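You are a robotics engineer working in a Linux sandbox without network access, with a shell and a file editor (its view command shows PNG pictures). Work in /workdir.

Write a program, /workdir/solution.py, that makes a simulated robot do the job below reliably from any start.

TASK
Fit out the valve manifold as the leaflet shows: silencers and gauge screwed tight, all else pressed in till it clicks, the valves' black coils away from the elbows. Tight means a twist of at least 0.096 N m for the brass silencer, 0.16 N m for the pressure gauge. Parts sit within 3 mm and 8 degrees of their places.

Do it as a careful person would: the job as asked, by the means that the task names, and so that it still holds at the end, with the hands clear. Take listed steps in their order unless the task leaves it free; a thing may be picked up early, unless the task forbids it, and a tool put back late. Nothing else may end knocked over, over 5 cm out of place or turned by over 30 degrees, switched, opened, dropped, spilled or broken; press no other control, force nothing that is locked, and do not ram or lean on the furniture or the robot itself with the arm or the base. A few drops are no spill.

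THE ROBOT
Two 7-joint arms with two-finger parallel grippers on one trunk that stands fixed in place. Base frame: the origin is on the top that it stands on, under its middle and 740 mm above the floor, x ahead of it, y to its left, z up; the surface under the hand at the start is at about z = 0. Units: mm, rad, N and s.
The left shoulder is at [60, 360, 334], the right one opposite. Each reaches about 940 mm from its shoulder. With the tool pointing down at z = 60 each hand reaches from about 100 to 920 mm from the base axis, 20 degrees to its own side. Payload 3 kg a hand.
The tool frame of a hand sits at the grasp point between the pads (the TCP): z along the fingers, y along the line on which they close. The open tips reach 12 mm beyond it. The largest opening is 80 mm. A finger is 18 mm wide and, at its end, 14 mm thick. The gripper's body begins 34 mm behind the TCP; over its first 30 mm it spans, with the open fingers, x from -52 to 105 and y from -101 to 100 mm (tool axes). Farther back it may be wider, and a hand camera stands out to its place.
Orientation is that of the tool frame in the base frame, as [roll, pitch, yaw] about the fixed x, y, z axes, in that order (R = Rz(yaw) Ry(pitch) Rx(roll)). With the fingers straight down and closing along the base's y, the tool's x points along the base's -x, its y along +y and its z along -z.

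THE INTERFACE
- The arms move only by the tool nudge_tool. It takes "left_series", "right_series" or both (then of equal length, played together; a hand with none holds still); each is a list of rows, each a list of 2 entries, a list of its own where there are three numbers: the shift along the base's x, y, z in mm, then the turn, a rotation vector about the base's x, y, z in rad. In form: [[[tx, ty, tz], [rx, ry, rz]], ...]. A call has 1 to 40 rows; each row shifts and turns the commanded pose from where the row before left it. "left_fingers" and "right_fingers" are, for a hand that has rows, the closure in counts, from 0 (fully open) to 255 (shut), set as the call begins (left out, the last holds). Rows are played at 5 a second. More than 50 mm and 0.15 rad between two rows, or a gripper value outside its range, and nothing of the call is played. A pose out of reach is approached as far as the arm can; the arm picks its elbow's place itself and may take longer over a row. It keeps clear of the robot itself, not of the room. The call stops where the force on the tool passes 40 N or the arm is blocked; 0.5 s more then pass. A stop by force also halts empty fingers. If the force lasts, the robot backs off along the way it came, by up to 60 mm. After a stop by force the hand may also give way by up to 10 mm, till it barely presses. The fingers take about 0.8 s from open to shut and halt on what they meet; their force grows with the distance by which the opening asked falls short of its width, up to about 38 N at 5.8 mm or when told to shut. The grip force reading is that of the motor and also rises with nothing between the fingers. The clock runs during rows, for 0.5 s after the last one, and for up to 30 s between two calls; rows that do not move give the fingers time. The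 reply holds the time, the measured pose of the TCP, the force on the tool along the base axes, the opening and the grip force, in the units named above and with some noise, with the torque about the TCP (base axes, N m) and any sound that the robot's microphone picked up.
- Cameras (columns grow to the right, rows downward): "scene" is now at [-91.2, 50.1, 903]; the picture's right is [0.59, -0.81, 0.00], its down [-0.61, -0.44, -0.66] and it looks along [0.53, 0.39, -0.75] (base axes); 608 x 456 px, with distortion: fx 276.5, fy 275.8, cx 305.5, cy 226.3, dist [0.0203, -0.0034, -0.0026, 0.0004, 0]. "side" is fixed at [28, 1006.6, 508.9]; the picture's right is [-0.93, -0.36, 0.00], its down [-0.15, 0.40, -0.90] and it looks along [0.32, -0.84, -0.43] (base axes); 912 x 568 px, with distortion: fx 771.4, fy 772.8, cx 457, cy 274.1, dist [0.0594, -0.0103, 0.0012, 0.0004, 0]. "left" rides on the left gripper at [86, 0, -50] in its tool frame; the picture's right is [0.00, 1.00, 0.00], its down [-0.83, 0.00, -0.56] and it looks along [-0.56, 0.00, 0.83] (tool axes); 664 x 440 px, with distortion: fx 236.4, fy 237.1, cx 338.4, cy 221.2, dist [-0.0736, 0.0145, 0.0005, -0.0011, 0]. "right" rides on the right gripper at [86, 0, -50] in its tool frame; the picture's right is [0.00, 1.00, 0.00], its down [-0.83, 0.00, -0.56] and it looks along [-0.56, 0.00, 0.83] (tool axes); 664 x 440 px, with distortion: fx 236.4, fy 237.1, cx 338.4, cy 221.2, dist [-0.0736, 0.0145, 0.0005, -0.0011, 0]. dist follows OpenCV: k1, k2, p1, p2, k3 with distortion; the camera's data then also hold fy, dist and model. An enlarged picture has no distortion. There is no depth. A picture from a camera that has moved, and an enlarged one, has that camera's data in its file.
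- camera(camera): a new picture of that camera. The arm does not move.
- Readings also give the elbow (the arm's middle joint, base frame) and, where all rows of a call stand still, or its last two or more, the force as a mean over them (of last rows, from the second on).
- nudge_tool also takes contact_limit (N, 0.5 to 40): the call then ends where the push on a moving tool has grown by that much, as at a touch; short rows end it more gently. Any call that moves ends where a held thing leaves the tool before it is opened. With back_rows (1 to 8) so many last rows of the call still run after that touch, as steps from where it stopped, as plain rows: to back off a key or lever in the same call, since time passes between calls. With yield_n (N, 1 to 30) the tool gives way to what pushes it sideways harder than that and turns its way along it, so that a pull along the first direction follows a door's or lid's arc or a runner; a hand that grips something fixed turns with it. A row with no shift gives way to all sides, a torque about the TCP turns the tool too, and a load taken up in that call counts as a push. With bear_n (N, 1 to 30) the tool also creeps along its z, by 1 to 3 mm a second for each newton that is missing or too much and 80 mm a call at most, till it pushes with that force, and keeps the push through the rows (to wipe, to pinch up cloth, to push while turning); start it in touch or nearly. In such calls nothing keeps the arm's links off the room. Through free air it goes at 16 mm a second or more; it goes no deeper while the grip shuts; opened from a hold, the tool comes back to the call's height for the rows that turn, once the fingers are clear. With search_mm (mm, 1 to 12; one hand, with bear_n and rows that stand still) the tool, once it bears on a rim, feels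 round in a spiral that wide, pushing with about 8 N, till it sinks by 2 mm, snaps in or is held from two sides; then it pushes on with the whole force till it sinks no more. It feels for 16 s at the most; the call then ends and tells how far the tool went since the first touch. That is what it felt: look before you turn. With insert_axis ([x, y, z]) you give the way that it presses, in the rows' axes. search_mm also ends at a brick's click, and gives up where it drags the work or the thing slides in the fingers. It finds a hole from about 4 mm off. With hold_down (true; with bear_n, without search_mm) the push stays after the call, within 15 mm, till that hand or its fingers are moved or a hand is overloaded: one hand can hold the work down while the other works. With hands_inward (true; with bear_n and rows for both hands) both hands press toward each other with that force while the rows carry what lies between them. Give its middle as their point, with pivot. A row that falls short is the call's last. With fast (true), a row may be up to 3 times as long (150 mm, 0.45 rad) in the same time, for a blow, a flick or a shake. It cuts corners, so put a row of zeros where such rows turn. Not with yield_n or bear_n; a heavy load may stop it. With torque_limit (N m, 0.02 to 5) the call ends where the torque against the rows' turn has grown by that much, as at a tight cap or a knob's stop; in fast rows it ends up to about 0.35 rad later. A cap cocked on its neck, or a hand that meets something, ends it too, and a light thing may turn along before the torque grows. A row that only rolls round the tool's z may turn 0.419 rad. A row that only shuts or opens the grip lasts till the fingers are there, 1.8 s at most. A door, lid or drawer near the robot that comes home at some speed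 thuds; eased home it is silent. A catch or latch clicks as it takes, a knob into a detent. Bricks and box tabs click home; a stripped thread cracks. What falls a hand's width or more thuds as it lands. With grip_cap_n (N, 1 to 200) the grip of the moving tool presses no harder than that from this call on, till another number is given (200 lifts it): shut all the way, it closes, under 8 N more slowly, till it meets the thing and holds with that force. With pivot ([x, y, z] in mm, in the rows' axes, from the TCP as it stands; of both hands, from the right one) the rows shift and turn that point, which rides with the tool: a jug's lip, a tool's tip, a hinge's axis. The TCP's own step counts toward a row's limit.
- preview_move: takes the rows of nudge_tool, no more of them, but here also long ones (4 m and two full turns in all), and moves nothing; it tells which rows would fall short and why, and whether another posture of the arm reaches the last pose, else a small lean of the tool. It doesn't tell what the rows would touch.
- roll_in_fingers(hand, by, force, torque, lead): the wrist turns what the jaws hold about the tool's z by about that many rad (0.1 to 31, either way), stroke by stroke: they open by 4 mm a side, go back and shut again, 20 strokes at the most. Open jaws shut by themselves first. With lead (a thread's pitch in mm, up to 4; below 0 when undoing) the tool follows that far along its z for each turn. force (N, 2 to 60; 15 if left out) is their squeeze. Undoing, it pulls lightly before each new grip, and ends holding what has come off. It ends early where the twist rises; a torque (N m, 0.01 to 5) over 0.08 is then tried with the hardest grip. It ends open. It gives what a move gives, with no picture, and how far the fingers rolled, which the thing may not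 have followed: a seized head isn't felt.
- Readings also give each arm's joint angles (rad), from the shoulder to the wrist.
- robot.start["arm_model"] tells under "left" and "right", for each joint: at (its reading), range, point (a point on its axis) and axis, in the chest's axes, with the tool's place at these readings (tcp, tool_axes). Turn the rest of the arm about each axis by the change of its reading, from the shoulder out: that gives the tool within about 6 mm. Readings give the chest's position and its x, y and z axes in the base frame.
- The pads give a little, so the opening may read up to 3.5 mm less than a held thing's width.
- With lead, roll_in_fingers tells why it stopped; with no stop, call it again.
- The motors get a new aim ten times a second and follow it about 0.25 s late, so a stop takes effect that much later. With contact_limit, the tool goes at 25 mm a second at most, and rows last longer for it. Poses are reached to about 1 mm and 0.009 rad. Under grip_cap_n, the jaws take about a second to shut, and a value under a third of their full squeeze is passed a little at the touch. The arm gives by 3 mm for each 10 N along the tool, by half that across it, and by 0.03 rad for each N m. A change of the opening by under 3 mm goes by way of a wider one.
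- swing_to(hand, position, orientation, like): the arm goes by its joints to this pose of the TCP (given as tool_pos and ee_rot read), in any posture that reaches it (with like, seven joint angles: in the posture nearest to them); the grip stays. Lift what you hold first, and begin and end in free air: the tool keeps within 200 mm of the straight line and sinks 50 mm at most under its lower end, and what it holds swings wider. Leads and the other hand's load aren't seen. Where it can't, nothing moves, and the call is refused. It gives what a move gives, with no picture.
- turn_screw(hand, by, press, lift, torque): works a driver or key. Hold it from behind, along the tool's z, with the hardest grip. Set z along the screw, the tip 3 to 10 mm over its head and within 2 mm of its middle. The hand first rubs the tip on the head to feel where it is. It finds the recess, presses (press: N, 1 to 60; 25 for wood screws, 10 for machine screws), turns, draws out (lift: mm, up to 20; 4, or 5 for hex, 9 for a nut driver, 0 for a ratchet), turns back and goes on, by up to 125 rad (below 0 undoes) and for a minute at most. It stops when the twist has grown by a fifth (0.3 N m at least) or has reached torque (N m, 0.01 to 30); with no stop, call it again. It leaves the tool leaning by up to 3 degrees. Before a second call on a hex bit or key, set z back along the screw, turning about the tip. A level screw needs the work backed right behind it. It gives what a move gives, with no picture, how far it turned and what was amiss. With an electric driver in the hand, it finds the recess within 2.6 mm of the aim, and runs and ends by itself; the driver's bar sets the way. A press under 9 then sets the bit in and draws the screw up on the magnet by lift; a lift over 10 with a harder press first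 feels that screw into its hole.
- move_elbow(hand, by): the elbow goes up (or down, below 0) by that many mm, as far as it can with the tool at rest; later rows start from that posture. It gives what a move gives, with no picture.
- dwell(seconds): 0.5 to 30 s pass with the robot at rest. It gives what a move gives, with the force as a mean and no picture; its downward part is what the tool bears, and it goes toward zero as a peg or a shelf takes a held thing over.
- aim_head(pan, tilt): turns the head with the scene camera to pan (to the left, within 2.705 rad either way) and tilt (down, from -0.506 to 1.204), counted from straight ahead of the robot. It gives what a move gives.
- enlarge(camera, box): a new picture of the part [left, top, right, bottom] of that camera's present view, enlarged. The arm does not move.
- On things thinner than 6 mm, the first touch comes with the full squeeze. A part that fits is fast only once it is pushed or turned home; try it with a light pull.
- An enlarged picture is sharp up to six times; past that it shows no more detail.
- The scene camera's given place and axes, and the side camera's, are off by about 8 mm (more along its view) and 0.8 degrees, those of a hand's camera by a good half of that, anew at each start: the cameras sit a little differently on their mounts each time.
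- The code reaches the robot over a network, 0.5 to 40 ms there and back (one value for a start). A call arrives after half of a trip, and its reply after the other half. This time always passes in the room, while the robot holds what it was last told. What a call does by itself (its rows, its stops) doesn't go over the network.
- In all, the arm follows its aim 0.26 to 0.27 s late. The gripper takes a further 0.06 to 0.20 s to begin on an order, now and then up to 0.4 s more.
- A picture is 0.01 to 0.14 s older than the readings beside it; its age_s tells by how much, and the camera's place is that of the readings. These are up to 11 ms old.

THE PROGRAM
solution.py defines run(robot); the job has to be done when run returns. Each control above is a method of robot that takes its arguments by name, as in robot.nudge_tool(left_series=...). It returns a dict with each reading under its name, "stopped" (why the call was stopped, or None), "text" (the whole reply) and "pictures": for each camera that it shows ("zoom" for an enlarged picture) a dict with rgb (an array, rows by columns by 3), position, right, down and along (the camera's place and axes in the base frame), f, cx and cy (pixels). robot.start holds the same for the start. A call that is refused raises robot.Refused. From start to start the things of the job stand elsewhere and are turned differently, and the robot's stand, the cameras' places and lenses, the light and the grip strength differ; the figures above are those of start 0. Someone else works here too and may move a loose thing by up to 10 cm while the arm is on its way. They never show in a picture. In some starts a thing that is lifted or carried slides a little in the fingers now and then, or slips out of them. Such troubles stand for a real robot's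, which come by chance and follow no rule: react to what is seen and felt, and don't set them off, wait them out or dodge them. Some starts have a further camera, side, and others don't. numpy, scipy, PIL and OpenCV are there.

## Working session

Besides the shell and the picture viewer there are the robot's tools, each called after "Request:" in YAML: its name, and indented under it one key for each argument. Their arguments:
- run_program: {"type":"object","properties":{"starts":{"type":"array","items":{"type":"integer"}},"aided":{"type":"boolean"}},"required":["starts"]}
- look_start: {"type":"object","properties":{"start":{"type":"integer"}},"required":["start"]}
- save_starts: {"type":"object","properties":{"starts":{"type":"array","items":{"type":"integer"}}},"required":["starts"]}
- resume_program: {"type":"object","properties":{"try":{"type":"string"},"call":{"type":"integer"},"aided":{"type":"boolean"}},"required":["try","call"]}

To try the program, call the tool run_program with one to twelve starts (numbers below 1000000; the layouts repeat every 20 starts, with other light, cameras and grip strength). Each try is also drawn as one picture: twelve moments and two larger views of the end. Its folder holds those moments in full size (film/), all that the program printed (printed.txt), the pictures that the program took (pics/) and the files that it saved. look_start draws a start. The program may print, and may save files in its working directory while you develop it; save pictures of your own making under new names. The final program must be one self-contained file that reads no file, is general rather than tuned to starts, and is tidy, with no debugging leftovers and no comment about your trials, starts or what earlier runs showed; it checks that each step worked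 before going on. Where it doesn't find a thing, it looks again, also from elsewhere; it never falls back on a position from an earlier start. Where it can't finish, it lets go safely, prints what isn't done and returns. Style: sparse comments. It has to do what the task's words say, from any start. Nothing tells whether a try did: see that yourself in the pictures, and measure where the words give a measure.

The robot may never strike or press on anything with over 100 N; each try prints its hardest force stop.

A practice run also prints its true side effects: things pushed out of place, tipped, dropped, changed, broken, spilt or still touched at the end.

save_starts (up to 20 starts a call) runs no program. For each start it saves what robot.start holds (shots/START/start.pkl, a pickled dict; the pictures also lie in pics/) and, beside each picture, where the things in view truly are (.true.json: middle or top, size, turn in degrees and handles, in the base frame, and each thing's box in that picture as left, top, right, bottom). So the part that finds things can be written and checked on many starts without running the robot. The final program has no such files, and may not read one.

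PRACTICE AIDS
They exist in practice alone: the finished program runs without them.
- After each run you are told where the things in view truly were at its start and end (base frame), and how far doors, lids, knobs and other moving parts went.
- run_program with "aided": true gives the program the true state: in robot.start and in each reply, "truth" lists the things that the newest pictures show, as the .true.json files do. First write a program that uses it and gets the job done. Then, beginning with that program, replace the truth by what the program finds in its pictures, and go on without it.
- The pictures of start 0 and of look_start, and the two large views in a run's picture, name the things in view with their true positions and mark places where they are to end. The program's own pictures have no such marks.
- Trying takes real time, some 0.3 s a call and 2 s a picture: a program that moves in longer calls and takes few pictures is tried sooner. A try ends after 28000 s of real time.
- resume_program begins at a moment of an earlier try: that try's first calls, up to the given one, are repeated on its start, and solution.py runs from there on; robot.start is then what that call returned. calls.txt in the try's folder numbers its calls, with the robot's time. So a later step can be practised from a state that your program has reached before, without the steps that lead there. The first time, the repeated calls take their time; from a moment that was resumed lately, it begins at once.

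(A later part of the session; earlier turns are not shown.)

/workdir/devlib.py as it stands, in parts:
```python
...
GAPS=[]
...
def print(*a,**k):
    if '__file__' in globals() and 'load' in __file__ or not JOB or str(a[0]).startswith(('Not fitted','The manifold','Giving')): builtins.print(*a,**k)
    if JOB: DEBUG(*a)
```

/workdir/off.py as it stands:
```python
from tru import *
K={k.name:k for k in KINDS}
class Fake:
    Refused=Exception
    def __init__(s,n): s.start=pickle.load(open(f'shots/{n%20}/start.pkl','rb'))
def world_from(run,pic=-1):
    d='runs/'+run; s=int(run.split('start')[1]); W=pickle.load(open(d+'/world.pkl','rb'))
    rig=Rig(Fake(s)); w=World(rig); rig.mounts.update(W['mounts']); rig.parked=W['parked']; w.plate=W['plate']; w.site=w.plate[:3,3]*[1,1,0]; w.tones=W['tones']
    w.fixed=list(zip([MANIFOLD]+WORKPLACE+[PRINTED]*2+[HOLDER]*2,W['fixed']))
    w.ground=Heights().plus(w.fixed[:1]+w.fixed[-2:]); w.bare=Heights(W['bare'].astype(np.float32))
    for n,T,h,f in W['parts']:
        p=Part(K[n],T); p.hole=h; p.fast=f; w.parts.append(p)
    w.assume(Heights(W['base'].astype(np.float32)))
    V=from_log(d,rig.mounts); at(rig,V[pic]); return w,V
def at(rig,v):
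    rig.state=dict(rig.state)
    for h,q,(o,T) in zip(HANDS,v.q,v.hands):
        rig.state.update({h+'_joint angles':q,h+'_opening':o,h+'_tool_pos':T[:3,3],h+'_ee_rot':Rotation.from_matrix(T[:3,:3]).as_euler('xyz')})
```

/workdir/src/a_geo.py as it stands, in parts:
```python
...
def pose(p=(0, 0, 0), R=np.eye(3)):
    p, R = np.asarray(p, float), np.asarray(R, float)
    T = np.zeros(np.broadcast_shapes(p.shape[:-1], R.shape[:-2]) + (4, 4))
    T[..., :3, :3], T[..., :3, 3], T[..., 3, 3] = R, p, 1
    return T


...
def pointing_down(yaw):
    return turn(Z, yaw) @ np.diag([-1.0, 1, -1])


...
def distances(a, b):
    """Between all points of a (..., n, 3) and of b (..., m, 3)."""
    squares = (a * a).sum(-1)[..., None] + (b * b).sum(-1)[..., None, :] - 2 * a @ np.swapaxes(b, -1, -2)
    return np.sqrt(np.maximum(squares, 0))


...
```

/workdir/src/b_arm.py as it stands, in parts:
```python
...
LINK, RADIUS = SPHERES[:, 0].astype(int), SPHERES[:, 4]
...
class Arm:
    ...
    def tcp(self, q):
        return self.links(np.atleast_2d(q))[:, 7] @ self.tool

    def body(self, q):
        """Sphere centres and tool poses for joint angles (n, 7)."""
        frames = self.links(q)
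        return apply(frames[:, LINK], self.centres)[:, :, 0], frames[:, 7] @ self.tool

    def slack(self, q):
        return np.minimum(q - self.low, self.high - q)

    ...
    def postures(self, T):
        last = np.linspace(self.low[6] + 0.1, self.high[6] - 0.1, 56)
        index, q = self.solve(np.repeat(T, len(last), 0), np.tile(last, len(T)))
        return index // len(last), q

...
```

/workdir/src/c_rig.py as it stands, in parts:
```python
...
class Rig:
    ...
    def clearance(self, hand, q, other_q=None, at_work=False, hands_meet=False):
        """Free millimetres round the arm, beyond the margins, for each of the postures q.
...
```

```bash
cd /workdir && cat > t2.py <<'E'
from off import *
w,V=world_from('024_start15',-1); rig=w.rig; arm=rig.arms['right']; L=rig.arms['left']
print(rig.parked)
for xy in ((224,309),(224,359)):
 for z in (50,110):
  T=pose([*xy,z],pointing_down(180)); q=arm.postures(T[None])[1]; q=q[(arm.slack(q)>0.15).all(1)]
  for q1 in (None,-0.3,0,0.3,0.6,1.0,1.3,1.6):
    lq=rig.parked['left'].copy()
    if q1 is not None: lq=np.array([q1,-0.6,0,1.6,0,1.5,0.])
    c=rig.clearance('right',q,lq,at_work=True); k=c.argmax(); g=[round(float(g[k])) for g in GAPS[4:]]
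    a=arm.body(q[k:k+1])[0][0]; b=L.body(lq[None])[0][0]; D=distances(a,b)-RADIUS[:,None]-RADIUS; i,j=np.unravel_index(D.argmin(),D.shape)
    print(xy,z,q1,g,i,j,a[i].round(),b[j].round(),q[k] if q1 is None else L.tcp(lq)[0,:3,3].round())
E
python t2.py
```

```text
{'left': array([-0.56, -0.32, -0.09,  2.24, -0.03,  1.22, -0.63]), 'right': array([ 0.15, -0.6 ,  0.06,  2.47,  0.03,  1.27,  0.97])}
(224, 309) 50 None [2, 16, 247, 271] 23 8 [224. 309. 302.] [ 96. 302. 334.] [-2.47 -1.06 -2.31  1.55 -0.91  0.95 -1.34]
(224, 309) 50 -0.3 [18, 16, 412, 544] 23 8 [224. 309. 302.] [ 80. 295. 334.] [406. 467. 805.]
(224, 309) 50 0 [25, 16, 383, 540] 20 8 [176. 207. 257.] [ 60. 292. 334.] [422. 360. 805.]
(224, 309) 50 0.3 [18, 16, 288, 535] 20 6 [157. 219. 257.] [ 52. 336. 274.] [406. 253. 805.]
(224, 309) 50 0.6 [25, 16, 223, 535] 20 6 [157. 219. 257.] [ 46. 339. 274.] [359. 155. 805.]
(224, 309) 50 1.0 [12, 16, 176, 549] 23 7 [224. 309. 302.] [117. 397. 334.] [256.  55. 805.]
(224, 309) 50 1.3 [-5, 16, 170, 557] 23 7 [224. 309. 302.] [125. 378. 334.] [157.  11. 805.]
(224, 309) 50 1.6 [-17, 16, 175, 570] 23 7 [224. 309. 302.] [128. 358. 334.] [ 49.  -3. 805.]
(224, 309) 110 None [-2, 16, 227, 243] 20 8 [187. 203. 317.] [ 96. 302. 334.] [ 0.46  1.25  1.24  1.55 -1.23  1.26 -1.24]
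(224, 309) 110 -0.3 [4, 24, 354, 485] 20 8 [187. 203. 317.] [ 80. 295. 334.] [406. 467. 805.]
(224, 309) 110 0 [18, 25, 343, 482] 20 8 [187. 203. 317.] [ 60. 292. 334.] [422. 360. 805.]
(224, 309) 110 0.3 [36, 25, 330, 477] 20 8 [187. 203. 317.] [ 40. 295. 334.] [406. 253. 805.]
(224, 309) 110 0.6 [23, 20, 198, 477] 20 8 [157. 219. 317.] [ 21. 304. 334.] [359. 155. 805.]
(224, 309) 110 1.0 [11, 10, 137, 490] 23 7 [224. 309. 362.] [117. 397. 334.] [256.  55. 805.]
(224, 309) 110 1.3 [-6, -3, 129, 499] 23 7 [224. 309. 362.] [125. 378. 334.] [157.  11. 805.]
(224, 309) 110 1.6 [-18, -8, 146, 513] 23 7 [224. 309. 362.] [128. 358. 334.] [ 49.  -3. 805.]
(224, 359) 50 None [-18, 12, 212, 238] 20 8 [176. 257. 257.] [ 96. 302. 334.] [-2.44 -1.32 -2.09  1.26 -1.14  1.18 -1.34]
(224, 359) 50 -0.3 [-9, 12, 403, 539] 20 8 [176. 257. 257.] [ 80. 295. 334.] [406. 467. 805.]
(224, 359) 50 0 [1, 12, 401, 540] 20 6 [176. 257. 257.] [ 60. 335. 274.] [422. 360. 805.]
(224, 359) 50 0.3 [8, 12, 347, 538] 20 6 [176. 257. 257.] [ 52. 336. 274.] [406. 253. 805.]
(224, 359) 50 0.6 [12, 12, 301, 544] 23 7 [224. 359. 302.] [ 98. 416. 334.] [359. 155. 805.]
(224, 359) 50 1.0 [-12, 12, 215, 560] 23 7 [224. 359. 302.] [117. 397. 334.] [256.  55. 805.]
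(224, 359) 50 1.3 [-25, 12, 216, 571] 23 7 [224. 359. 302.] [125. 378. 334.] [157.  11. 805.]
(224, 359) 50 1.6 [-29, 12, 221, 584] 23 7 [224. 359. 302.] [128. 358. 334.] [ 49.  -3. 805.]
(224, 359) 110 None [-44, 17, 190, 206] 20 8 [176. 257. 317.] [ 96. 302. 334.] [ 0.66  1.25  1.12  1.29 -1.11  1.26 -1.34]
(224, 359) 110 -0.3 [-33, 21, 345, 481] 20 8 [176. 257. 317.] [ 80. 295. 334.] [406. 467. 805.]
(224, 359) 110 0 [-15, 21, 342, 482] 20 8 [176. 257. 317.] [ 60. 292. 334.] [422. 360. 805.]
(224, 359) 110 0.3 [5, 21, 318, 481] 20 8 [176. 257. 317.] [ 40. 295. 334.] [406. 253. 805.]
(224, 359) 110 0.6 [11, 15, 268, 486] 23 7 [224. 359. 362.] [ 98. 416. 334.] [359. 155. 805.]
(224, 359) 110 1.0 [-13, 0, 176, 502] 23 7 [224. 359. 362.] [117. 397. 334.] [256.  55. 805.]
(224, 359) 110 1.3 [-26, -6, 178, 515] 23 7 [224. 359. 362.] [125. 378. 334.] [157.  11. 805.]
(224, 359) 110 1.6 [-30, -7, 264, 529] 23 7 [224. 359. 362.] [128. 358. 334.] [ 49.  -3. 805.]
```

```bash
cd /workdir && cat > x3.py <<'E'

def run(robot):
    ims=[]
    for pan,tilt in ((0.9,-0.3),(-0.7,-0.3),(2.2,0.0),(-2.2,0.0)):
        robot.aim_head(pan=pan,tilt=tilt); ims.append(robot.camera(camera='scene')['pictures']['scene']['rgb'])
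    cv2.imwrite('up.png',np.vstack([np.hstack(ims[:2]),np.hstack(ims[2:])])[...,::-1])
E
cat src/*.py devlib.py x3.py > solution.py
```

```text
(no output)
```

Request:
run_program:
  starts: [19]
  aided: true

```text
start 19: the program ran to its end; ended at 11 s after 8 calls; force stops 0; side effects: none; picture: runs/025_start19/film.png
truly, at the start (base frame, mm): blue valve middle [408.0, 343.0, 35.0], turned -95.0 degrees; orange valve middle [376.0, 531.0, 27.0], turned 38.0 degrees; green valve middle [265.0, 441.0, 27.0], turned -71.0 degrees; blanking module middle [403.0, 292.0, 23.0], turned -95.0 degrees; elbow connector middle [328.0, 302.0, 19.0], turned 171.0 degrees; elbow connector middle [453.0, 57.0, 19.0], turned -93.0 degrees; elbow connector middle [358.0, 230.0, 19.0], turned 148.0 degrees; stop plug middle [349.0, -26.0, 17.0], turned -166.0 degrees; brass silencer middle [469.0, -34.0, 23.0], turned -176.0 degrees; brass silencer middle [314.0, 206.0, 23.0], turned 99.0 degrees; pressure gauge middle [337.0, 32.0, 22.0], turned 2.0 degrees; leaflet middle [574.0, 250.0, 133.0], turned -90.0 degrees; valve holder middle [410.0, 369.0, 10.0], turned -95.0 degrees; fitting holder middle [405.0, 125.0, 10.0], turned -90.0 degrees; third main switch middle [571.0, 642.0, 8.0], turned to 90.0 degrees (shut 0.0, open 90.0); output flange middle [410.0, -70.0, 7.0], turned -90.0 degrees
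truly, at the end (base frame, mm): blue valve middle [408.0, 343.0, 35.0], turned -95.0 degrees; orange valve middle [376.0, 531.0, 27.0], turned 38.0 degrees; green valve middle [265.0, 441.0, 27.0], turned -71.0 degrees; blanking module middle [403.0, 292.0, 23.0], turned -95.0 degrees; elbow connector middle [328.0, 302.0, 19.0], turned 171.0 degrees; elbow connector middle [453.0, 57.0, 19.0], turned -93.0 degrees; elbow connector middle [358.0, 230.0, 19.0], turned 148.0 degrees; stop plug middle [349.0, -26.0, 17.0], turned -166.0 degrees; brass silencer middle [469.0, -34.0, 23.0], turned -176.0 degrees; brass silencer middle [314.0, 206.0, 23.0], turned 99.0 degrees; pressure gauge middle [337.0, 32.0, 22.0], turned 2.0 degrees; leaflet middle [574.0, 250.0, 133.0], turned -90.0 degrees; valve holder middle [410.0, 369.0, 10.0], turned -95.0 degrees; fitting holder middle [405.0, 125.0, 10.0], turned -90.0 degrees; third main switch middle [571.0, 642.0, 8.0], turned to 90.0 degrees (shut 0.0, open 90.0); output flange middle [410.0, -70.0, 7.0], turned -90.0 degrees
truly, parts that move: third main switch turns from 0 (shut) to 90 (open) degrees: 90 at the start, 90 to 90 on the way, 90 at the end
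```

View /workdir/runs/025_start19/up.png

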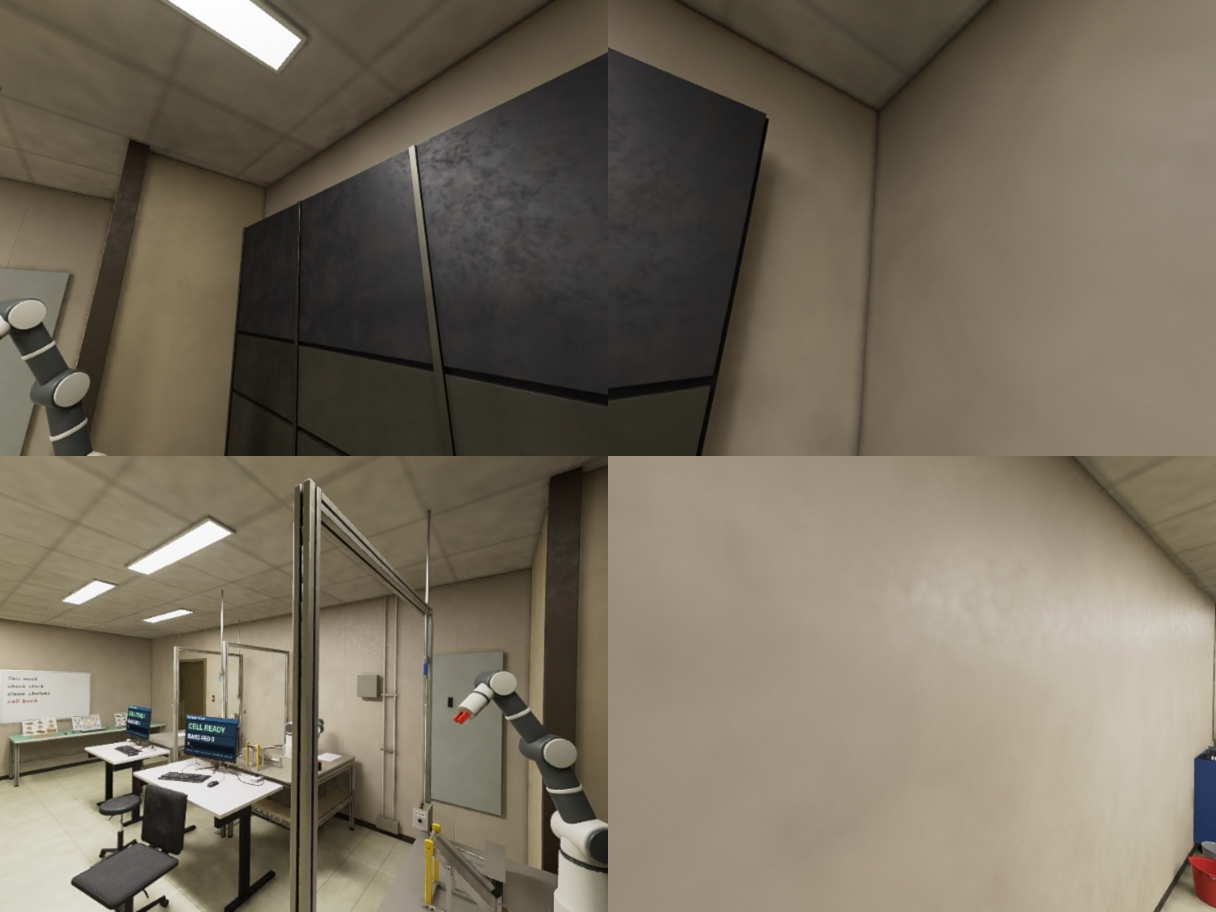

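```bash
cd /workdir && for s in 2 10 11; do echo == $s; grep -A1 "    held" runs/024_start$s/debug.txt | grep -v "^--" | paste - - | sed 's/  */ /g' | python -c "
import sys,re
for l in sys.stdin:
    m=re.match(r'\d+ #\d+ held (\S+) (\S+) \[(.*?)\] \[(.*?)\].*held (\w+).*\] t(\S+) y\S+ ERR\[(.*?)\] t(\d+)',l)
    if not m: continue
    f,lo=float(m[1]),float(m[2]); a=[float(x) for x in m[3].split()]; e=[float(x) for x in m[7].split()]
    if lo>f+0.05 or f<1.05 or max(map(abs,e))>1.55 or abs(float(m[6])-float(m[8]))>2.5: print(m[5][:4],f,lo,m[3],'|',m[4],'| err',m[7],'t',m[6],m[8])
"; grep -c "    held" runs/024_start$s/debug.txt; grep "TROUBLE\|refused\|fasten\|swing dev" runs/024_start$s/debug.txt | grep -v "no room for the hand" | cut -c1-170; done
```

```text
== 2
sile 1.11 1.24 -0.4 0.2 0.8 0.1 0.3 -0.3 | -0.5 1.1 12.7 -5.2 19.6 -0.5 | err  1. 1.9 -8.3 t 70.5 90
sile 1.51 1.58 -0.4 0.1 0.8 0.1 -0.1 0.1 | -1.3 0. 1.7 0.5 1.5 3.2 | err  0.1 -1.2 -1.7 t 1.7 0
gaug 0.93 0.93  0.5 -0.1 -0. -20. -0. -0.1 |  0.6 -0.1 -0.1 -20.1 0.1 -0.2 | err  0.1 0.3 -0.1 t 52.3 52
gaug 0.89 0.91  -0.1 -0.1 -0.3 -0.2 0.3 -40.1 |  -0. -0.2 -0.3 -0.1 0.5 -41.4 | err  0.2 -0.1 0.4 t 52.2 52
blue 1.29 1.31 -1.5 0.3 1.1 0.4 -0.2 0.3 | -2.7 0.2 -0.3 0.8 -3.8 0.1 | err -0.4 0.7 -0.9 t 0.9 4
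blue 1.04 1.12 -0.5 0.1 -0.1 0.1 -0.6 -0.3 | -1. 0.4 -1.7 -0.1 -3.6 -0.8 | err -1. -0.2 -0.2 t 60.9 61
blan 0.99 0.98  0.3 -0. -0. 0.1 0.1 0.1 |  0.3 -0. -0. 0.2 0.1 0.1 | err -0.3 -0.1 -0.3 t 90.0 90
blan 0.7 0.93  0.7 -0.2 3.2 0.5 0.2 -0.6 |  0.3 -0.2 4.4 0.1 0.4 -0.4 | err -0. -0.6 -1.2 t 0.6 0
blan 0.94 0.92 -0.2 -0.1 0. 0. 0.1 -0.  | -0.5 -0.2 0.2 -0.2 1.5 -0.9 | err -0.4 -0.6 -0.7 t 0.1 0
elbo 0.91 0.93 -0.4 -0.1 0.3 0.4 -0. 0.4 | -0.6 -0.1 0.5 0.6 -0.1 0.6 | err  0.4 0.4 -0.2 t 0.6 1
elbo 1.09 1.15  0.3 0. -0.3 0.2 -0.2 -0.  |  0.2 -0. -0.4 -0.1 -0.4 0.8 | err -0.3 0.6 -0.1 t 0.2 0
elbo 1.42 1.51  0.4 -0.3 0.3 0.1 0.2 -0.1 |  0.1 -0.4 0.5 0.1 1.8 -0.6 | err -0.1 -0.2 -0.3 t 1.2 1
elbo 1.28 1.4 0.2 0. 1.1 0.1 0.3 0.  | -0.2 -0. 1.3 -0.4 5.2 -0.6 | err -1.3 -0.2 -1.3 t 5.2 3
elbo 1.34 1.33 -0.3 -0. -0.5 -0.6 -0.1 0.4 | -0.5 0.1 -0.1 -2.8 -0.3 0.1 | err -0.5 0.2 -0.4 t 90.1 87
elbo 0.81 0.9  0.1 0.3 -0.5 -0.2 -0.3 -0.4 |  0.7 0.5 -0.3 -1.2 -1.6 0.1 | err -1.1 -0.5 -0.2 t 88.6 88
elbo 0.79 0.78 -0.3 0. 0.1 0.1 0. 0.3 | -0.3 0.1 0.1 0.2 0. 0.5 | err  0.2 0.1 -0.4 t 51.6 52
elbo 0.71 0.73  0.1 -0.2 -0.4 -0.3 -0.3 -0.1 |  0. -0.2 -0.4 -0.9 -0.4 0.5 | err  0.4 -0. -0.3 t 51.7 51
elbo 1.09 1.2  0.1 0.2 0. 0.9 -0.1 1.9 |  0.3 0. -0. 1.3 -0.1 4.2 | err -0.6 0.5 -0.2 t 1.4 0
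plug 1.08 1.53  0.1 0.9 0.4 -0. 0. 1.5 | -1. -0.4 1. -9.7 -1.1 8.5 | err  1.1 -0.4 -1.1 t 87.0 86
plug 0.93 0.94  0.1 -0.3 -0.1 0. -0.1 0.  |  0.1 -0.4 -0.1 0.1 -0.3 0.  | err  0.1 0.1 -0.2 t 41.1 41
plug 0.7 0.71  0.1 -0.1 0.3 -0.1 -0.1 0.  | -0.5 0. 0.8 -0.6 -1.1 -0.2 | err -0.5 -0.1 -0.  t 41.2 41
plug 1.17 1.34 -0.5 0.2 0.3 -0. -0. -0.  | -2.4 0.1 1.5 -0.1 4.2 -0.2 | err -3.4 0.4 -1.3 t 4.1 1
plug 1.2 1.22 -0.6 -0. 0. 0. -0. 0.1 | -1.8 -0.1 0.9 0.4 2.1 0.2 | err -1.9 -0.2 -0.9 t 0.1 1
42
769 #80 [c204] fasten silencer [275.9 259.1  43.4] t0.0 y1 ERR[-0.1  0.1 -1.6] t0 y-149 right 0.08
1129 #97 [c292] fasten blue valve [263.9 213.2  41. ] t0.0 y0 ERR[-2.1  0.2 -3. ] t5 y0 right 0.01
== 10
sile 1.5 1.58 -0.3 -1.4 -0.4 -0.7 -0.1 0.  | -0.5 -1.8 -0.5 -0.2 -1.4 -0.1 | err  0.4 0.2 -1.  t 1.0 0
gree 1.09 1.09 -0.8 0.7 0.2 0.9 0.4 0.3 | -0.6 1.1 0.2 0.6 0.8 0.1 | err -0.3 1.6 -1.  t 1.0 1
gree 1.54 1.53 -1. 0.2 -0.1 -0.1 0.9 0.3 | -0.5 0.3 -0.7 -0.4 1.9 0.1 | err -1.7 -0.1 -0.6 t 1.0 0
elbo 1.09 1.4  0.2 0.6 1. -0.3 -0.2 1.2 |  0.3 3. 1.7 -6.7 2.2 -2.5 | err  1.1 -1.7 -0.7 t 6.6 1
elbo 0.84 1.06  0.1 0.4 -0.7 0. -0.4 -0.5 |  0.8 0.9 -0.6 1.3 -2.4 -0.5 | err  0.4 -0.7 -0.3 t 88.0 87
elbo 0.78 0.79 -0.1 -0.2 -0.1 0.4 -0.2 0.8 | -0. -0.2 -0.2 1.2 -0.3 1.2 | err  0. 1. -0.4 t 50.8 51
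elbo 0.76 0.77  0.5 0.6 -0.7 0.1 -0. 0.5 |  0.5 0.6 -0.7 -0.3 -0. 1.  | err -0.4 0.1 0.2 t 50.8 51
elbo 1.32 1.39  0.3 -1.5 -0.4 -0.1 -0.1 -0.2 |  0.4 -1.9 -0.6 0.7 -0.4 0.6 | err  0.2 -0.3 -0.2 t 0.5 0
elbo 0.98 1.07  0.4 0.2 -0.2 0.1 -0.5 0.1 |  0.9 0.4 -0.5 2.3 -1.4 -0.3 | err -0.5 0.2 0.9 t 89.5 89
elbo 0.79 0.85 -0.6 -0.1 0.3 0.4 -0.1 0.6 | -0.7 -0. 0.3 2.2 -0.4 1.2 | err -0. 0.2 -0.6 t 50.6 51
plug 0.7 0.8 -0.4 -0.4 -0.4 0.5 -0. -0.  |  -4.5 -0.3 -0.8 1.8 -17.2 -2.4 | err  0.8 -3.2 -0.  t 17.7 1
plug 1.3 1.33  0.2 0. -0. -0. 0.1 -0.  |  0.4 0.1 2.8 0.1 36.1 -7.  | err -2.2 -0.3 -1.  t 0.2 18
34
933 #83 [c241] refused [ 1.47 -0.03 -0.53  2.34 -2.05 -0.37 -0.23] [ 1.33  0.19 -0.25  2.23 -1.04  0.11 -0.28] 2
1273 #107 [c374] fasten green valve [263.9 105.2  42. ] t0.0 y0 ERR[-1.1  0.2 -0. ] t2 y0 right 0.00
1643 #127 [c483] refused [ 0.91  0.11  0.18  2.55  2.39  0.07 -2.01] [ 0.51  0.15  0.68  2.55  2.54 -0.36 -0.7 ] 2
1724 #131 [c514] refused [ 0.42 -0.01  0.91  2.43  2.29 -0.35 -0.23] [0.73 0.2  0.58 2.31 1.06 0.09 0.57] 2
1796 #136 [c540] TROUBLE the fingers met something
1849 #139 [c552] TROUBLE the fingers met something
== 11
gaug 1.57 1.64  -0.2 0.1 -0.1 0.5 -0.6 -40.2 |  -1.4 0.1 0.4 1. -2. -40.7 | err -0.3 0.5 -0.5 t 0.3 0
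oran 0.82 0.83 -1.2 -0.2 1.3 -0.2 -0.6 -0.2 | -1.5 -0.2 1.3 -0.1 -0.7 -0.2 | err -0.8 0.6 -1.3 t 0.7 1
blan 1.13 1.21 -1.1 0.6 -0.8 0. -0.5 0.1 | -1.7 0.7 -0.6 0.3 -3.2 0.5 | err -0.1 0.4 -0.2 t 0.8 0
elbo 1.04 1.04 -0.5 -0.3 -0.1 -0.2 0.1 0.3 | -0.7 -0.3 0. -0.3 0.8 0.5 | err -0.8 0.2 -0.5 t 1.6 1
elbo 0.74 0.74 -0.3 0.1 0.2 0.6 0.2 0.  | -0.6 0. 0.4 0.9 1.8 1.1 | err -0.8 -0.6 -0.2 t 1.2 1
plug 1.41 1.6 -0.3 0.5 0.1 -0.2 -0.1 -0.  | -5.2 0.5 3.5 -1.1 14.8 1.5 | err  0.2 6. -4.  t 15.5 1
plug 1.45 1.51 -0.7 0.1 0.1 -0. 0.2 0.2 |  -9.1 0.1 6.2 2.4 -12.3 1.5 | err  6.2 3.5 -7.1 t 73.5 86
plug 1.21 1.48  0.3 -0.1 -0.2 0. 0. -0.  |  7.9 -0.1 -5.9 -1.1 11.8 -0.7 | err  0.3 -1.9 0.9 t 45.1 46
elbo 1.07 1.05 -0.1 0.2 0.2 0. 0.2 -0.2 | -0.1 0.2 0.2 0.3 3.9 0.3 | err -1. 0. -0.5 t 3.8 1
30
1039 #85 [c254] refused [ 0.18 -0.04 -0.59  2.55 -2.13 -0.23 -2.28] [ 0.65 -0.37 -0.69  2.5  -1.73  0.01 -2.03] 2
1123 #93 [c296] fasten orange valve [314.  277.6  45.4] t0.0 y2 ERR[-0.  -0.4  0.4] t3 y0 right 0.10
1142 #96 [c307] fasten orange valve [314.  277.4  44.2] t0.0 y1 ERR[-0.   0.4  0.2] t1 y0 right 2.10
1160 #99 [c318] fasten orange valve [314.  277.4  44. ] t0.0 y1 ERR[-0.   0.4  1. ] t2 y0 left 2.33
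```

```bash
cd /workdir && for s in 2 11; do echo == $s; grep "lowered\|searched\|pressed\|judged\|taken\|\] pass\|\] insert" runs/024_start$s/debug.txt | sed 's/  */ /g; s/^[0-9]* #[0-9]* \[c[0-9]*\] //' | awk '{ if ($1=="judged") printf "J %s %s %s %s %s\n",$2,$(NF-3),$(NF-2),$(NF-1),$NF; else if ($1=="insert") printf "I %s %s t%s ",$2,$3,$5; else if ($1=="lowered") printf "L%s ",$2; else if ($1=="searched") printf "S%s ",$2; else printf "%s ",$0}' | cut -c1-230; tail -1 runs/024_start$s/debug.txt; done
```

```text
== 2
I right 0.68 t0.81 L2.60 S5.20 J silencer 1.61 0.45 0.02 True
pass 4.69 18 [ 0. -0. 33.5] [-0. 0. -1.] taken 17.20 [-0.8 -0.3 0.3] I right 0.18 t0.28 L2.50 S6.50 J silencer 1.65 3.54 0.01 False
J silencer 1.67 3.45 0.02 False
J silencer 1.58 0.24 0.02 True
pass 5.25 42 [ 0. -0. 26.5] [-0. 0. -1.] taken 41.60 [0.4 0. 1.1] I right 0.07 t0.32 L3.71 S3.71 J gauge 1.11 0.05 0.03 True
pass 4.25 18.00 [36.57 0. 30.36] [-0.5 0. -0.87] taken 17.80 [ 0.5 -0.6 1. ] I right 1.80 t30.50 L1.41 S7.41 pressed [ 1.3 0.3 -0.7] 0.19 False J blue 1.11 0.03 0.35 False
pressed [-1.5 -1. 1.5] 0.60 True J blue 1.52 0.20 0.25 True
I right 0.02 t0.27 L4.64 pressed [-2.3 -5.1 16.2] -0.64 True J orange 1.40 0.61 0.10 True
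pass 7.20 56.00 [15. 0. 15.] [ 0. 0. -1.] taken 55.50 [ 0.6 -0.4 1.2] I right 0.22 t0.47 I right 0.24 t0.83 L2.41 S8.51 pressed [-0.4 -0.9 1.5] -0.41 True J blanking 0.99 -0.75 0.04 True
I right 0.01 t0.24 L3.19 S9.59 pressed [-1. -0.3 1.4] -0.99 True J green 1.21 0.57 0.85 True
I right 0.52 t0.39 L5.12 pressed [-1.6 -6.9 19.5] -0.22 True J elbow 1.17 1.05 1.45 True
I right 0.58 t1.94 I right 0.81 t7.18 L1.91 S9.41 pressed [-3.3 -4.2 18.2] -1.01 True J elbow 1.40 -0.33 2.08 True
pass 5.10 14 [-0. 0. 19.5] [ 0. -0. -1.] taken 13.10 [0. 0.3 0.3] I right 0.35 t0.51 I right 0.48 t1.18 L4.87 pressed [-1. -1.4 0.8] 0.03 True J elbow 1.12 -0.32 2.09 True
pass 4.89 16 [ 2.08 -1.2 23.96] [-0.22 0.13 -0.97] taken 14.50 [-1.2 0.8 1.1] I right 3.65 t14.66 I right 1.78 t0.26 L2.58 S10.08 pressed [-2.1 -3.9 13.5] -3.18 True J plug 1.34 -2.82 0.01 True
J silencer 1.59 0.29 0.01 True
J silencer 1.60 0.49 0.01 True
J gauge 1.18 0.53 0.03 True
J blue 1.33 -0.21 0.26 True
J orange 1.40 0.50 0.32 True
J blanking 0.93 0.39 0.27 True
J green 1.42 -0.16 0.84 True
J elbow 1.36 -0.32 1.27 True
J elbow 1.03 2.17 0.11 True
J elbow 1.37 -0.73 1.32 True
J elbow 0.93 0.19 3.71 True
J plug 1.18 -2.24 0.01 True
1930 #163 The manifold is fitted out.
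== 11
I left 2.63 t0.73 L4.88 S5.78 J silencer 1.56 0.53 0.02 True
I right 0.30 t0.19 L2.43 S4.53 J silencer 1.56 0.15 0.00 True
I right 0.37 t2.28 L3.12 S3.22 J gauge 1.10 0.01 0.02 True
I right 0.50 t0.25 L4.41 pressed [-2.3 -4. 13.6] -0.41 True J blue 1.59 -0.44 0.77 True
I right 0.08 t0.36 L2.32 S8.32 pressed [-0.2 -0.5 1.4] 3.38 False J orange 1.30 5.32 0.26 False
J orange 1.15 4.37 2.18 False
pressed [-0.5 -0.5 1.5] 3.90 False J orange 1.04 3.29 2.44 False
J orange 1.64 3.24 1.46 False
pressed [-0.9 -0.3 2.3] 2.60 False J orange 1.13 1.82 1.87 True
J orange 1.47 2.99 1.47 True
pressed [0.6 0.4 1.1] 0.30 True J orange 1.52 -0.33 0.34 True
I right 0.14 t3.10 L1.95 S7.25 pressed [-0.6 0.5 0.7] -0.25 True J blanking 1.06 0.17 0.18 True
I right 0.02 t0.40 L4.05 pressed [0.3 0.1 1. ] -0.45 True J green 1.61 0.84 0.61 True
I right 1.44 t0.67 L2.22 S11.72 pressed [ -3.3 -11.4 19.5] -0.52 True J elbow 1.29 0.18 1.73 True
I right 0.83 t0.21 L5.01 pressed [ -2.4 -10.1 18.1] 0.19 True J elbow 1.34 -0.54 2.07 True
I right 0.03 t0.50 L2.68 S10.28 pressed [ 0.3 -0.7 1.3] -0.38 True J elbow 1.41 0.25 0.96 True
pass 4.77 16 [ 1.88 -0.05 22.03] [-0.26 0.01 -0.97] taken 14.60 [-0.1 1. -0.6] I right 2.12 t14.58 L4.74 pressed [-3. -3.9 15.8] -2.14 True J plug 1.23 -1.69 0.01 True
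J silencer 1.34 -0.88 0.01 True
J silencer 1.26 -0.89 0.01 True
J gauge 0.90 0.03 0.05 True
J blue 1.26 -0.71 0.55 True
J orange 1.39 0.37 0.04 True
J blanking 0.87 -0.30 0.36 True
J blanking 1.11 -0.12 0.28 True
J green 1.46 0.41 0.03 True
J elbow 0.90 -0.88 0.93 True
J elbow 0.62 0.42 1.67 True
J elbow 0.98 -1.30 0.05 True
J elbow 1.35 -0.35 1.10 True
J plug 1.23 0.43 0.00 True
I right 1.31 t0.09 L2.22 S9.72 pressed [ 0.4 -6.7 19.3] -0.72 True J elbow 1.50 0.16 0.70 True
J silencer 1.52 -0.22 0.00 True
J silencer 1.45 -0.09 0.00 True
J gauge 0.99 -0.67 0.01 True
J blue 1.35 -0.32 0.59 True
J orange 1.53 -0.32 0.54 True
J blanking 0.98 -0.39 0.08 True
J green 1.44 -0.14 0.19 True
J elbow 0.91 0.05 0.67 True
J elbow 1.11 -0.35 0.31 True
J elbow 1.41 -0.57 0.30 True
J plug 1.21 0.50 0.01 True
1829 #162 The manifold is fitted out.
```

```bash
cd /workdir && W=200 ./dg 024_start10 1 2000 | grep -A75 -m1 "pick elbow" | grep -v "    held\|hover 1\|lowered\|call [0-9]* nudge_tool.*LIMIT\|sank and" | sed 's/^[0-9]* //; s/  */ /g' | cut -c1-175 | head -48
```

```text
#108 [c381] pick elbow [329.6 95.2 19.3] t0.5 y-168 ERR[0.6 0.2 0.3] t0 y-167 right 2.26 14 27.00 0.52 False False
#110 [c391] held elbow [330.4 95.2 85.9] t0.6 y-168 ERR[-0.6 0.2 -0.1] t1 y-167 1.19 12.90
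#110 [c391] onward 0.52 inf
#110 [c391] insert right 0.52 18.50 0.46 [-0.37 0.1 27.28]
#111 [c397] held elbow [210.6 213.5 67.1] t0.2 y-0 ERR[-0.4 0.5 0.1] t1 y1 1.39 12.90
#111 [c400] searched 9.25 [-0.5 -0.4 1. ] [-0. 0. 4.8 -0. 0.1 -0.1]
#111 call 401 nudge_tool right [216.7, 213.8, 52.9] [-0.6, -5.0, 17.6] [-0.11, 0.0, 0.01] 12.90 {'heard': 'snap'}
#111 [c401] pressed [-0.6 -5. 17.6] -0.75 True
#112 [c405] judged elbow [212.9 213.1 30.8] t0.0 y1 ERR[-0.1 0.1 -0.2] t1 y2 1.42 -0.15 0.57 True
#112 [c405] pick elbow [294.7 -79.9 18.8] t0.5 y143 ERR[-0.3 0.1 -0.2] t0 y143 right 1.18 14 27.00 0.49 False False
#114 [c415] held elbow [297. -80.5 85.3] t0.3 y143 ERR[-0. 0.5 -0.7] t0 y143 1.30 13.10
#114 [c415] onward inf inf
#114 [c415] put 2.46 [ 319.87 -116.66 32.84]
#117 seen elbow [ 307. -133.9 7.1] t89.6 y164 ERR[-0. 0.1 0.1] t90 y74 1.80 3
#117 [c430] pick elbow [517.5 -74.2 19. ] t0.4 y-157 ERR[-0.5 0.8 0. ] t0 y-157 left 14.70 14 27.00 45.20 False False
#119 [c441] held elbow [519.1 -76.7 83.3] t6.6 y-159 ERR[ 1.1 -1.7 -0.7] t1 y-162 1.40 12.80
#119 [c441] onward inf inf
#119 [c441] put 0.86 [228.72 -96.22 32.14]
#121 seen elbow [215.5 -81. 6.7] t90.4 y11 ERR[-0.5 0. -0.3] t90 y-79 1.76 2
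#121 [c456] pick elbow [215.5 -81. 6.7] t90.4 y11 ERR[-0.5 0. -0.3] t90 y-79 left 7.22 8 21.00 0.39 False False
#123 [c466] held elbow [214.4 -80.7 74.7] t88.0 y11 ERR[ 0.4 -0.7 -0.3] t87 y-61 1.06 7.30
#123 [c466] onward inf 3.82
#123 [c466] pass 5.18 14 [-0. -0. 19.5] [ 0. 0. -1.]
#125 [c473] held elbow [329. 61. 150.6] t50.8 y138 ERR[ 0. 1. -0.4] t51 y112 0.78 7.30
#125 [c476] taken 13.00 [0.2 0.4 0.1]
#127 [c480] held elbow [328.6 60.1 150.2] t50.8 y138 ERR[-0.4 0.1 0.2] t51 y112 0.76 13.00
#127 [c481] onward inf inf
#127 [c481] put 2.54 [221.86 -93.18 32.33]
#127 [c483] refused [ 0.91 0.11 0.18 2.55 2.39 0.07 -2.01] [ 0.51 0.15 0.68 2.55 2.54 -0.36 -0.7 ] 2
#129 seen elbow [221.3 -91.9 18.6] t0.9 y-61 ERR[ 0.3 0.1 -0.4] t0 y-61 1.61 2
#129 [c500] pick elbow [221.3 -91.9 18.6] t0.9 y-61 ERR[ 0.3 0.1 -0.4] t0 y-61 right 2.14 14 27.00 0.85 False False
#131 [c513] held elbow [219.2 -91.3 86.8] t0.5 y-61 ERR[ 0.2 -0.3 -0.2] t0 y-61 1.39 13.20
#131 [c513] onward 0.58 inf
#131 [c513] insert right 0.58 18.50 0.80 [ 1.53 0.2 19.58]
#131 [c514] refused [ 0.42 -0.01 0.91 2.43 2.29 -0.35 -0.23] [0.73 0.2 0.58 2.31 1.06 0.09 0.57] 2
#132 [c519] held elbow [212.4 177.2 66.7] t0.5 y0 ERR[-0.6 0.2 0.7] t1 y0 1.40 13.20
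#132 [c522] searched 8.36 [-0.7 0.5 0.8] [-0.3 -0.6 5.6 0. 0.1 0.1]
#132 call 523 nudge_tool right [217.6, 177.0, 43.2] [-0.9, -7.7, 17.6] [-0.14, 0.07, 0.04] 13.30 {'heard': 'snap'}
#132 [c523] pressed [-0.9 -7.7 17.6] -2.26 True
#133 [c527] judged elbow [212.9 177.1 31. ] t0.0 y-0 ERR[-0.1 0.1 -0. ] t0 y0 1.27 -0.05 0.23 True
#133 [c527] pick elbow [ 307. -133.9 7.1] t89.6 y164 ERR[-0. 0.1 0.1] t90 y74 left 19.54 42.00 55.00 0.00 True False
#136 seen elbow [ 307. -134.1 6.8] t90.5 y164 ERR[ 0. -0.1 -0.2] t90 y74 1.74 2
#136 elbow: the fingers met something
#136 [c540] TROUBLE the fingers met something
#136 [c540] pick elbow [ 307. -134.1 6.8] t90.5 y164 ERR[ 0. -0.1 -0.2] t90 y74 left 19.67 42.00 55.00 0.00 True False
#139 seen elbow [ 307. -134. 6.8] t90.1 y164 ERR[-0. -0. -0.2] t90 y74 1.77 2
#139 elbow: the fingers met something
```

```bash
cd /workdir && grep -A26 -m1 "pick orange" runs/024_start11/debug.txt | tail -n +8 | sed 's/^[0-9]* //; s/  */ /g' | grep "call\|pressed\|searched" | cut -c1-420 | head -9
```

```text
#85 call 261 nudge_tool left [260.4, 10.4, 33.4] [0.8, -0.2, 0.4] [-0.07, -0.01, 0.02] 17.80 {'stopped': "stopped in row 14 (left hand): the force on the tool changed by as much as was asked; the commanded pose now lies on the row's line, as far along as t", 'stopped in row 14 (left hand)': "the force on the tool changed by as much as was asked; the commanded pose now lies on the row's line, as far along as the tool 
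#90 call 286 nudge_tool right [313.7, 277.1, 64.0] [-0.2, 2.6, -0.6] [0.13, 0.02, -0.04] 55.30 {'stopped': "stopped in row 8 (right hand): the force on the tool changed by as much as was asked; the commanded pose now lies on the row's line, as far along as t", 'stopped in row 8 (right hand)': "the force on the tool changed by as much as was asked; the commanded pose now lies on the row's line, as far along as the too
#90 call 287 nudge_tool right [314.1, 278.5, 58.0] [-1.2, 1.1, 1.4] [0.02, -0.07, -0.19] 55.30 {'stopped': 'stopped in row 11 (right hand): it sank and bears again, or is held from two sides; the commanded pose is now the measured one', 'the right tool went since the first touch': '[0.2, 1.3, -3.7]', 'stopped in row 11 (right hand)': 'it sank and bears again, or is held from two sides; the commanded pose is now the m
#90 [c287] searched 8.32 [-1.2 1.1 1.4] [ 0.1 2.4 3.7 -1.5 -0.1 0.4]
#90 call 288 nudge_tool right [314.2, 278.5, 57.7] [-0.2, -0.5, 1.4] [0.01, -0.05, -0.13] 55.30 {'stopped': "stopped in row 10 (right hand): the force on the tool changed by as much as was asked; the commanded pose now lies on the row's line, as far along as ", 'stopped in row 10 (right hand)': "the force on the tool changed by as much as was asked; the commanded pose now lies on the row's line, as far along as the t
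#90 [c288] pressed [-0.2 -0.5 1.4] 3.38 False
```

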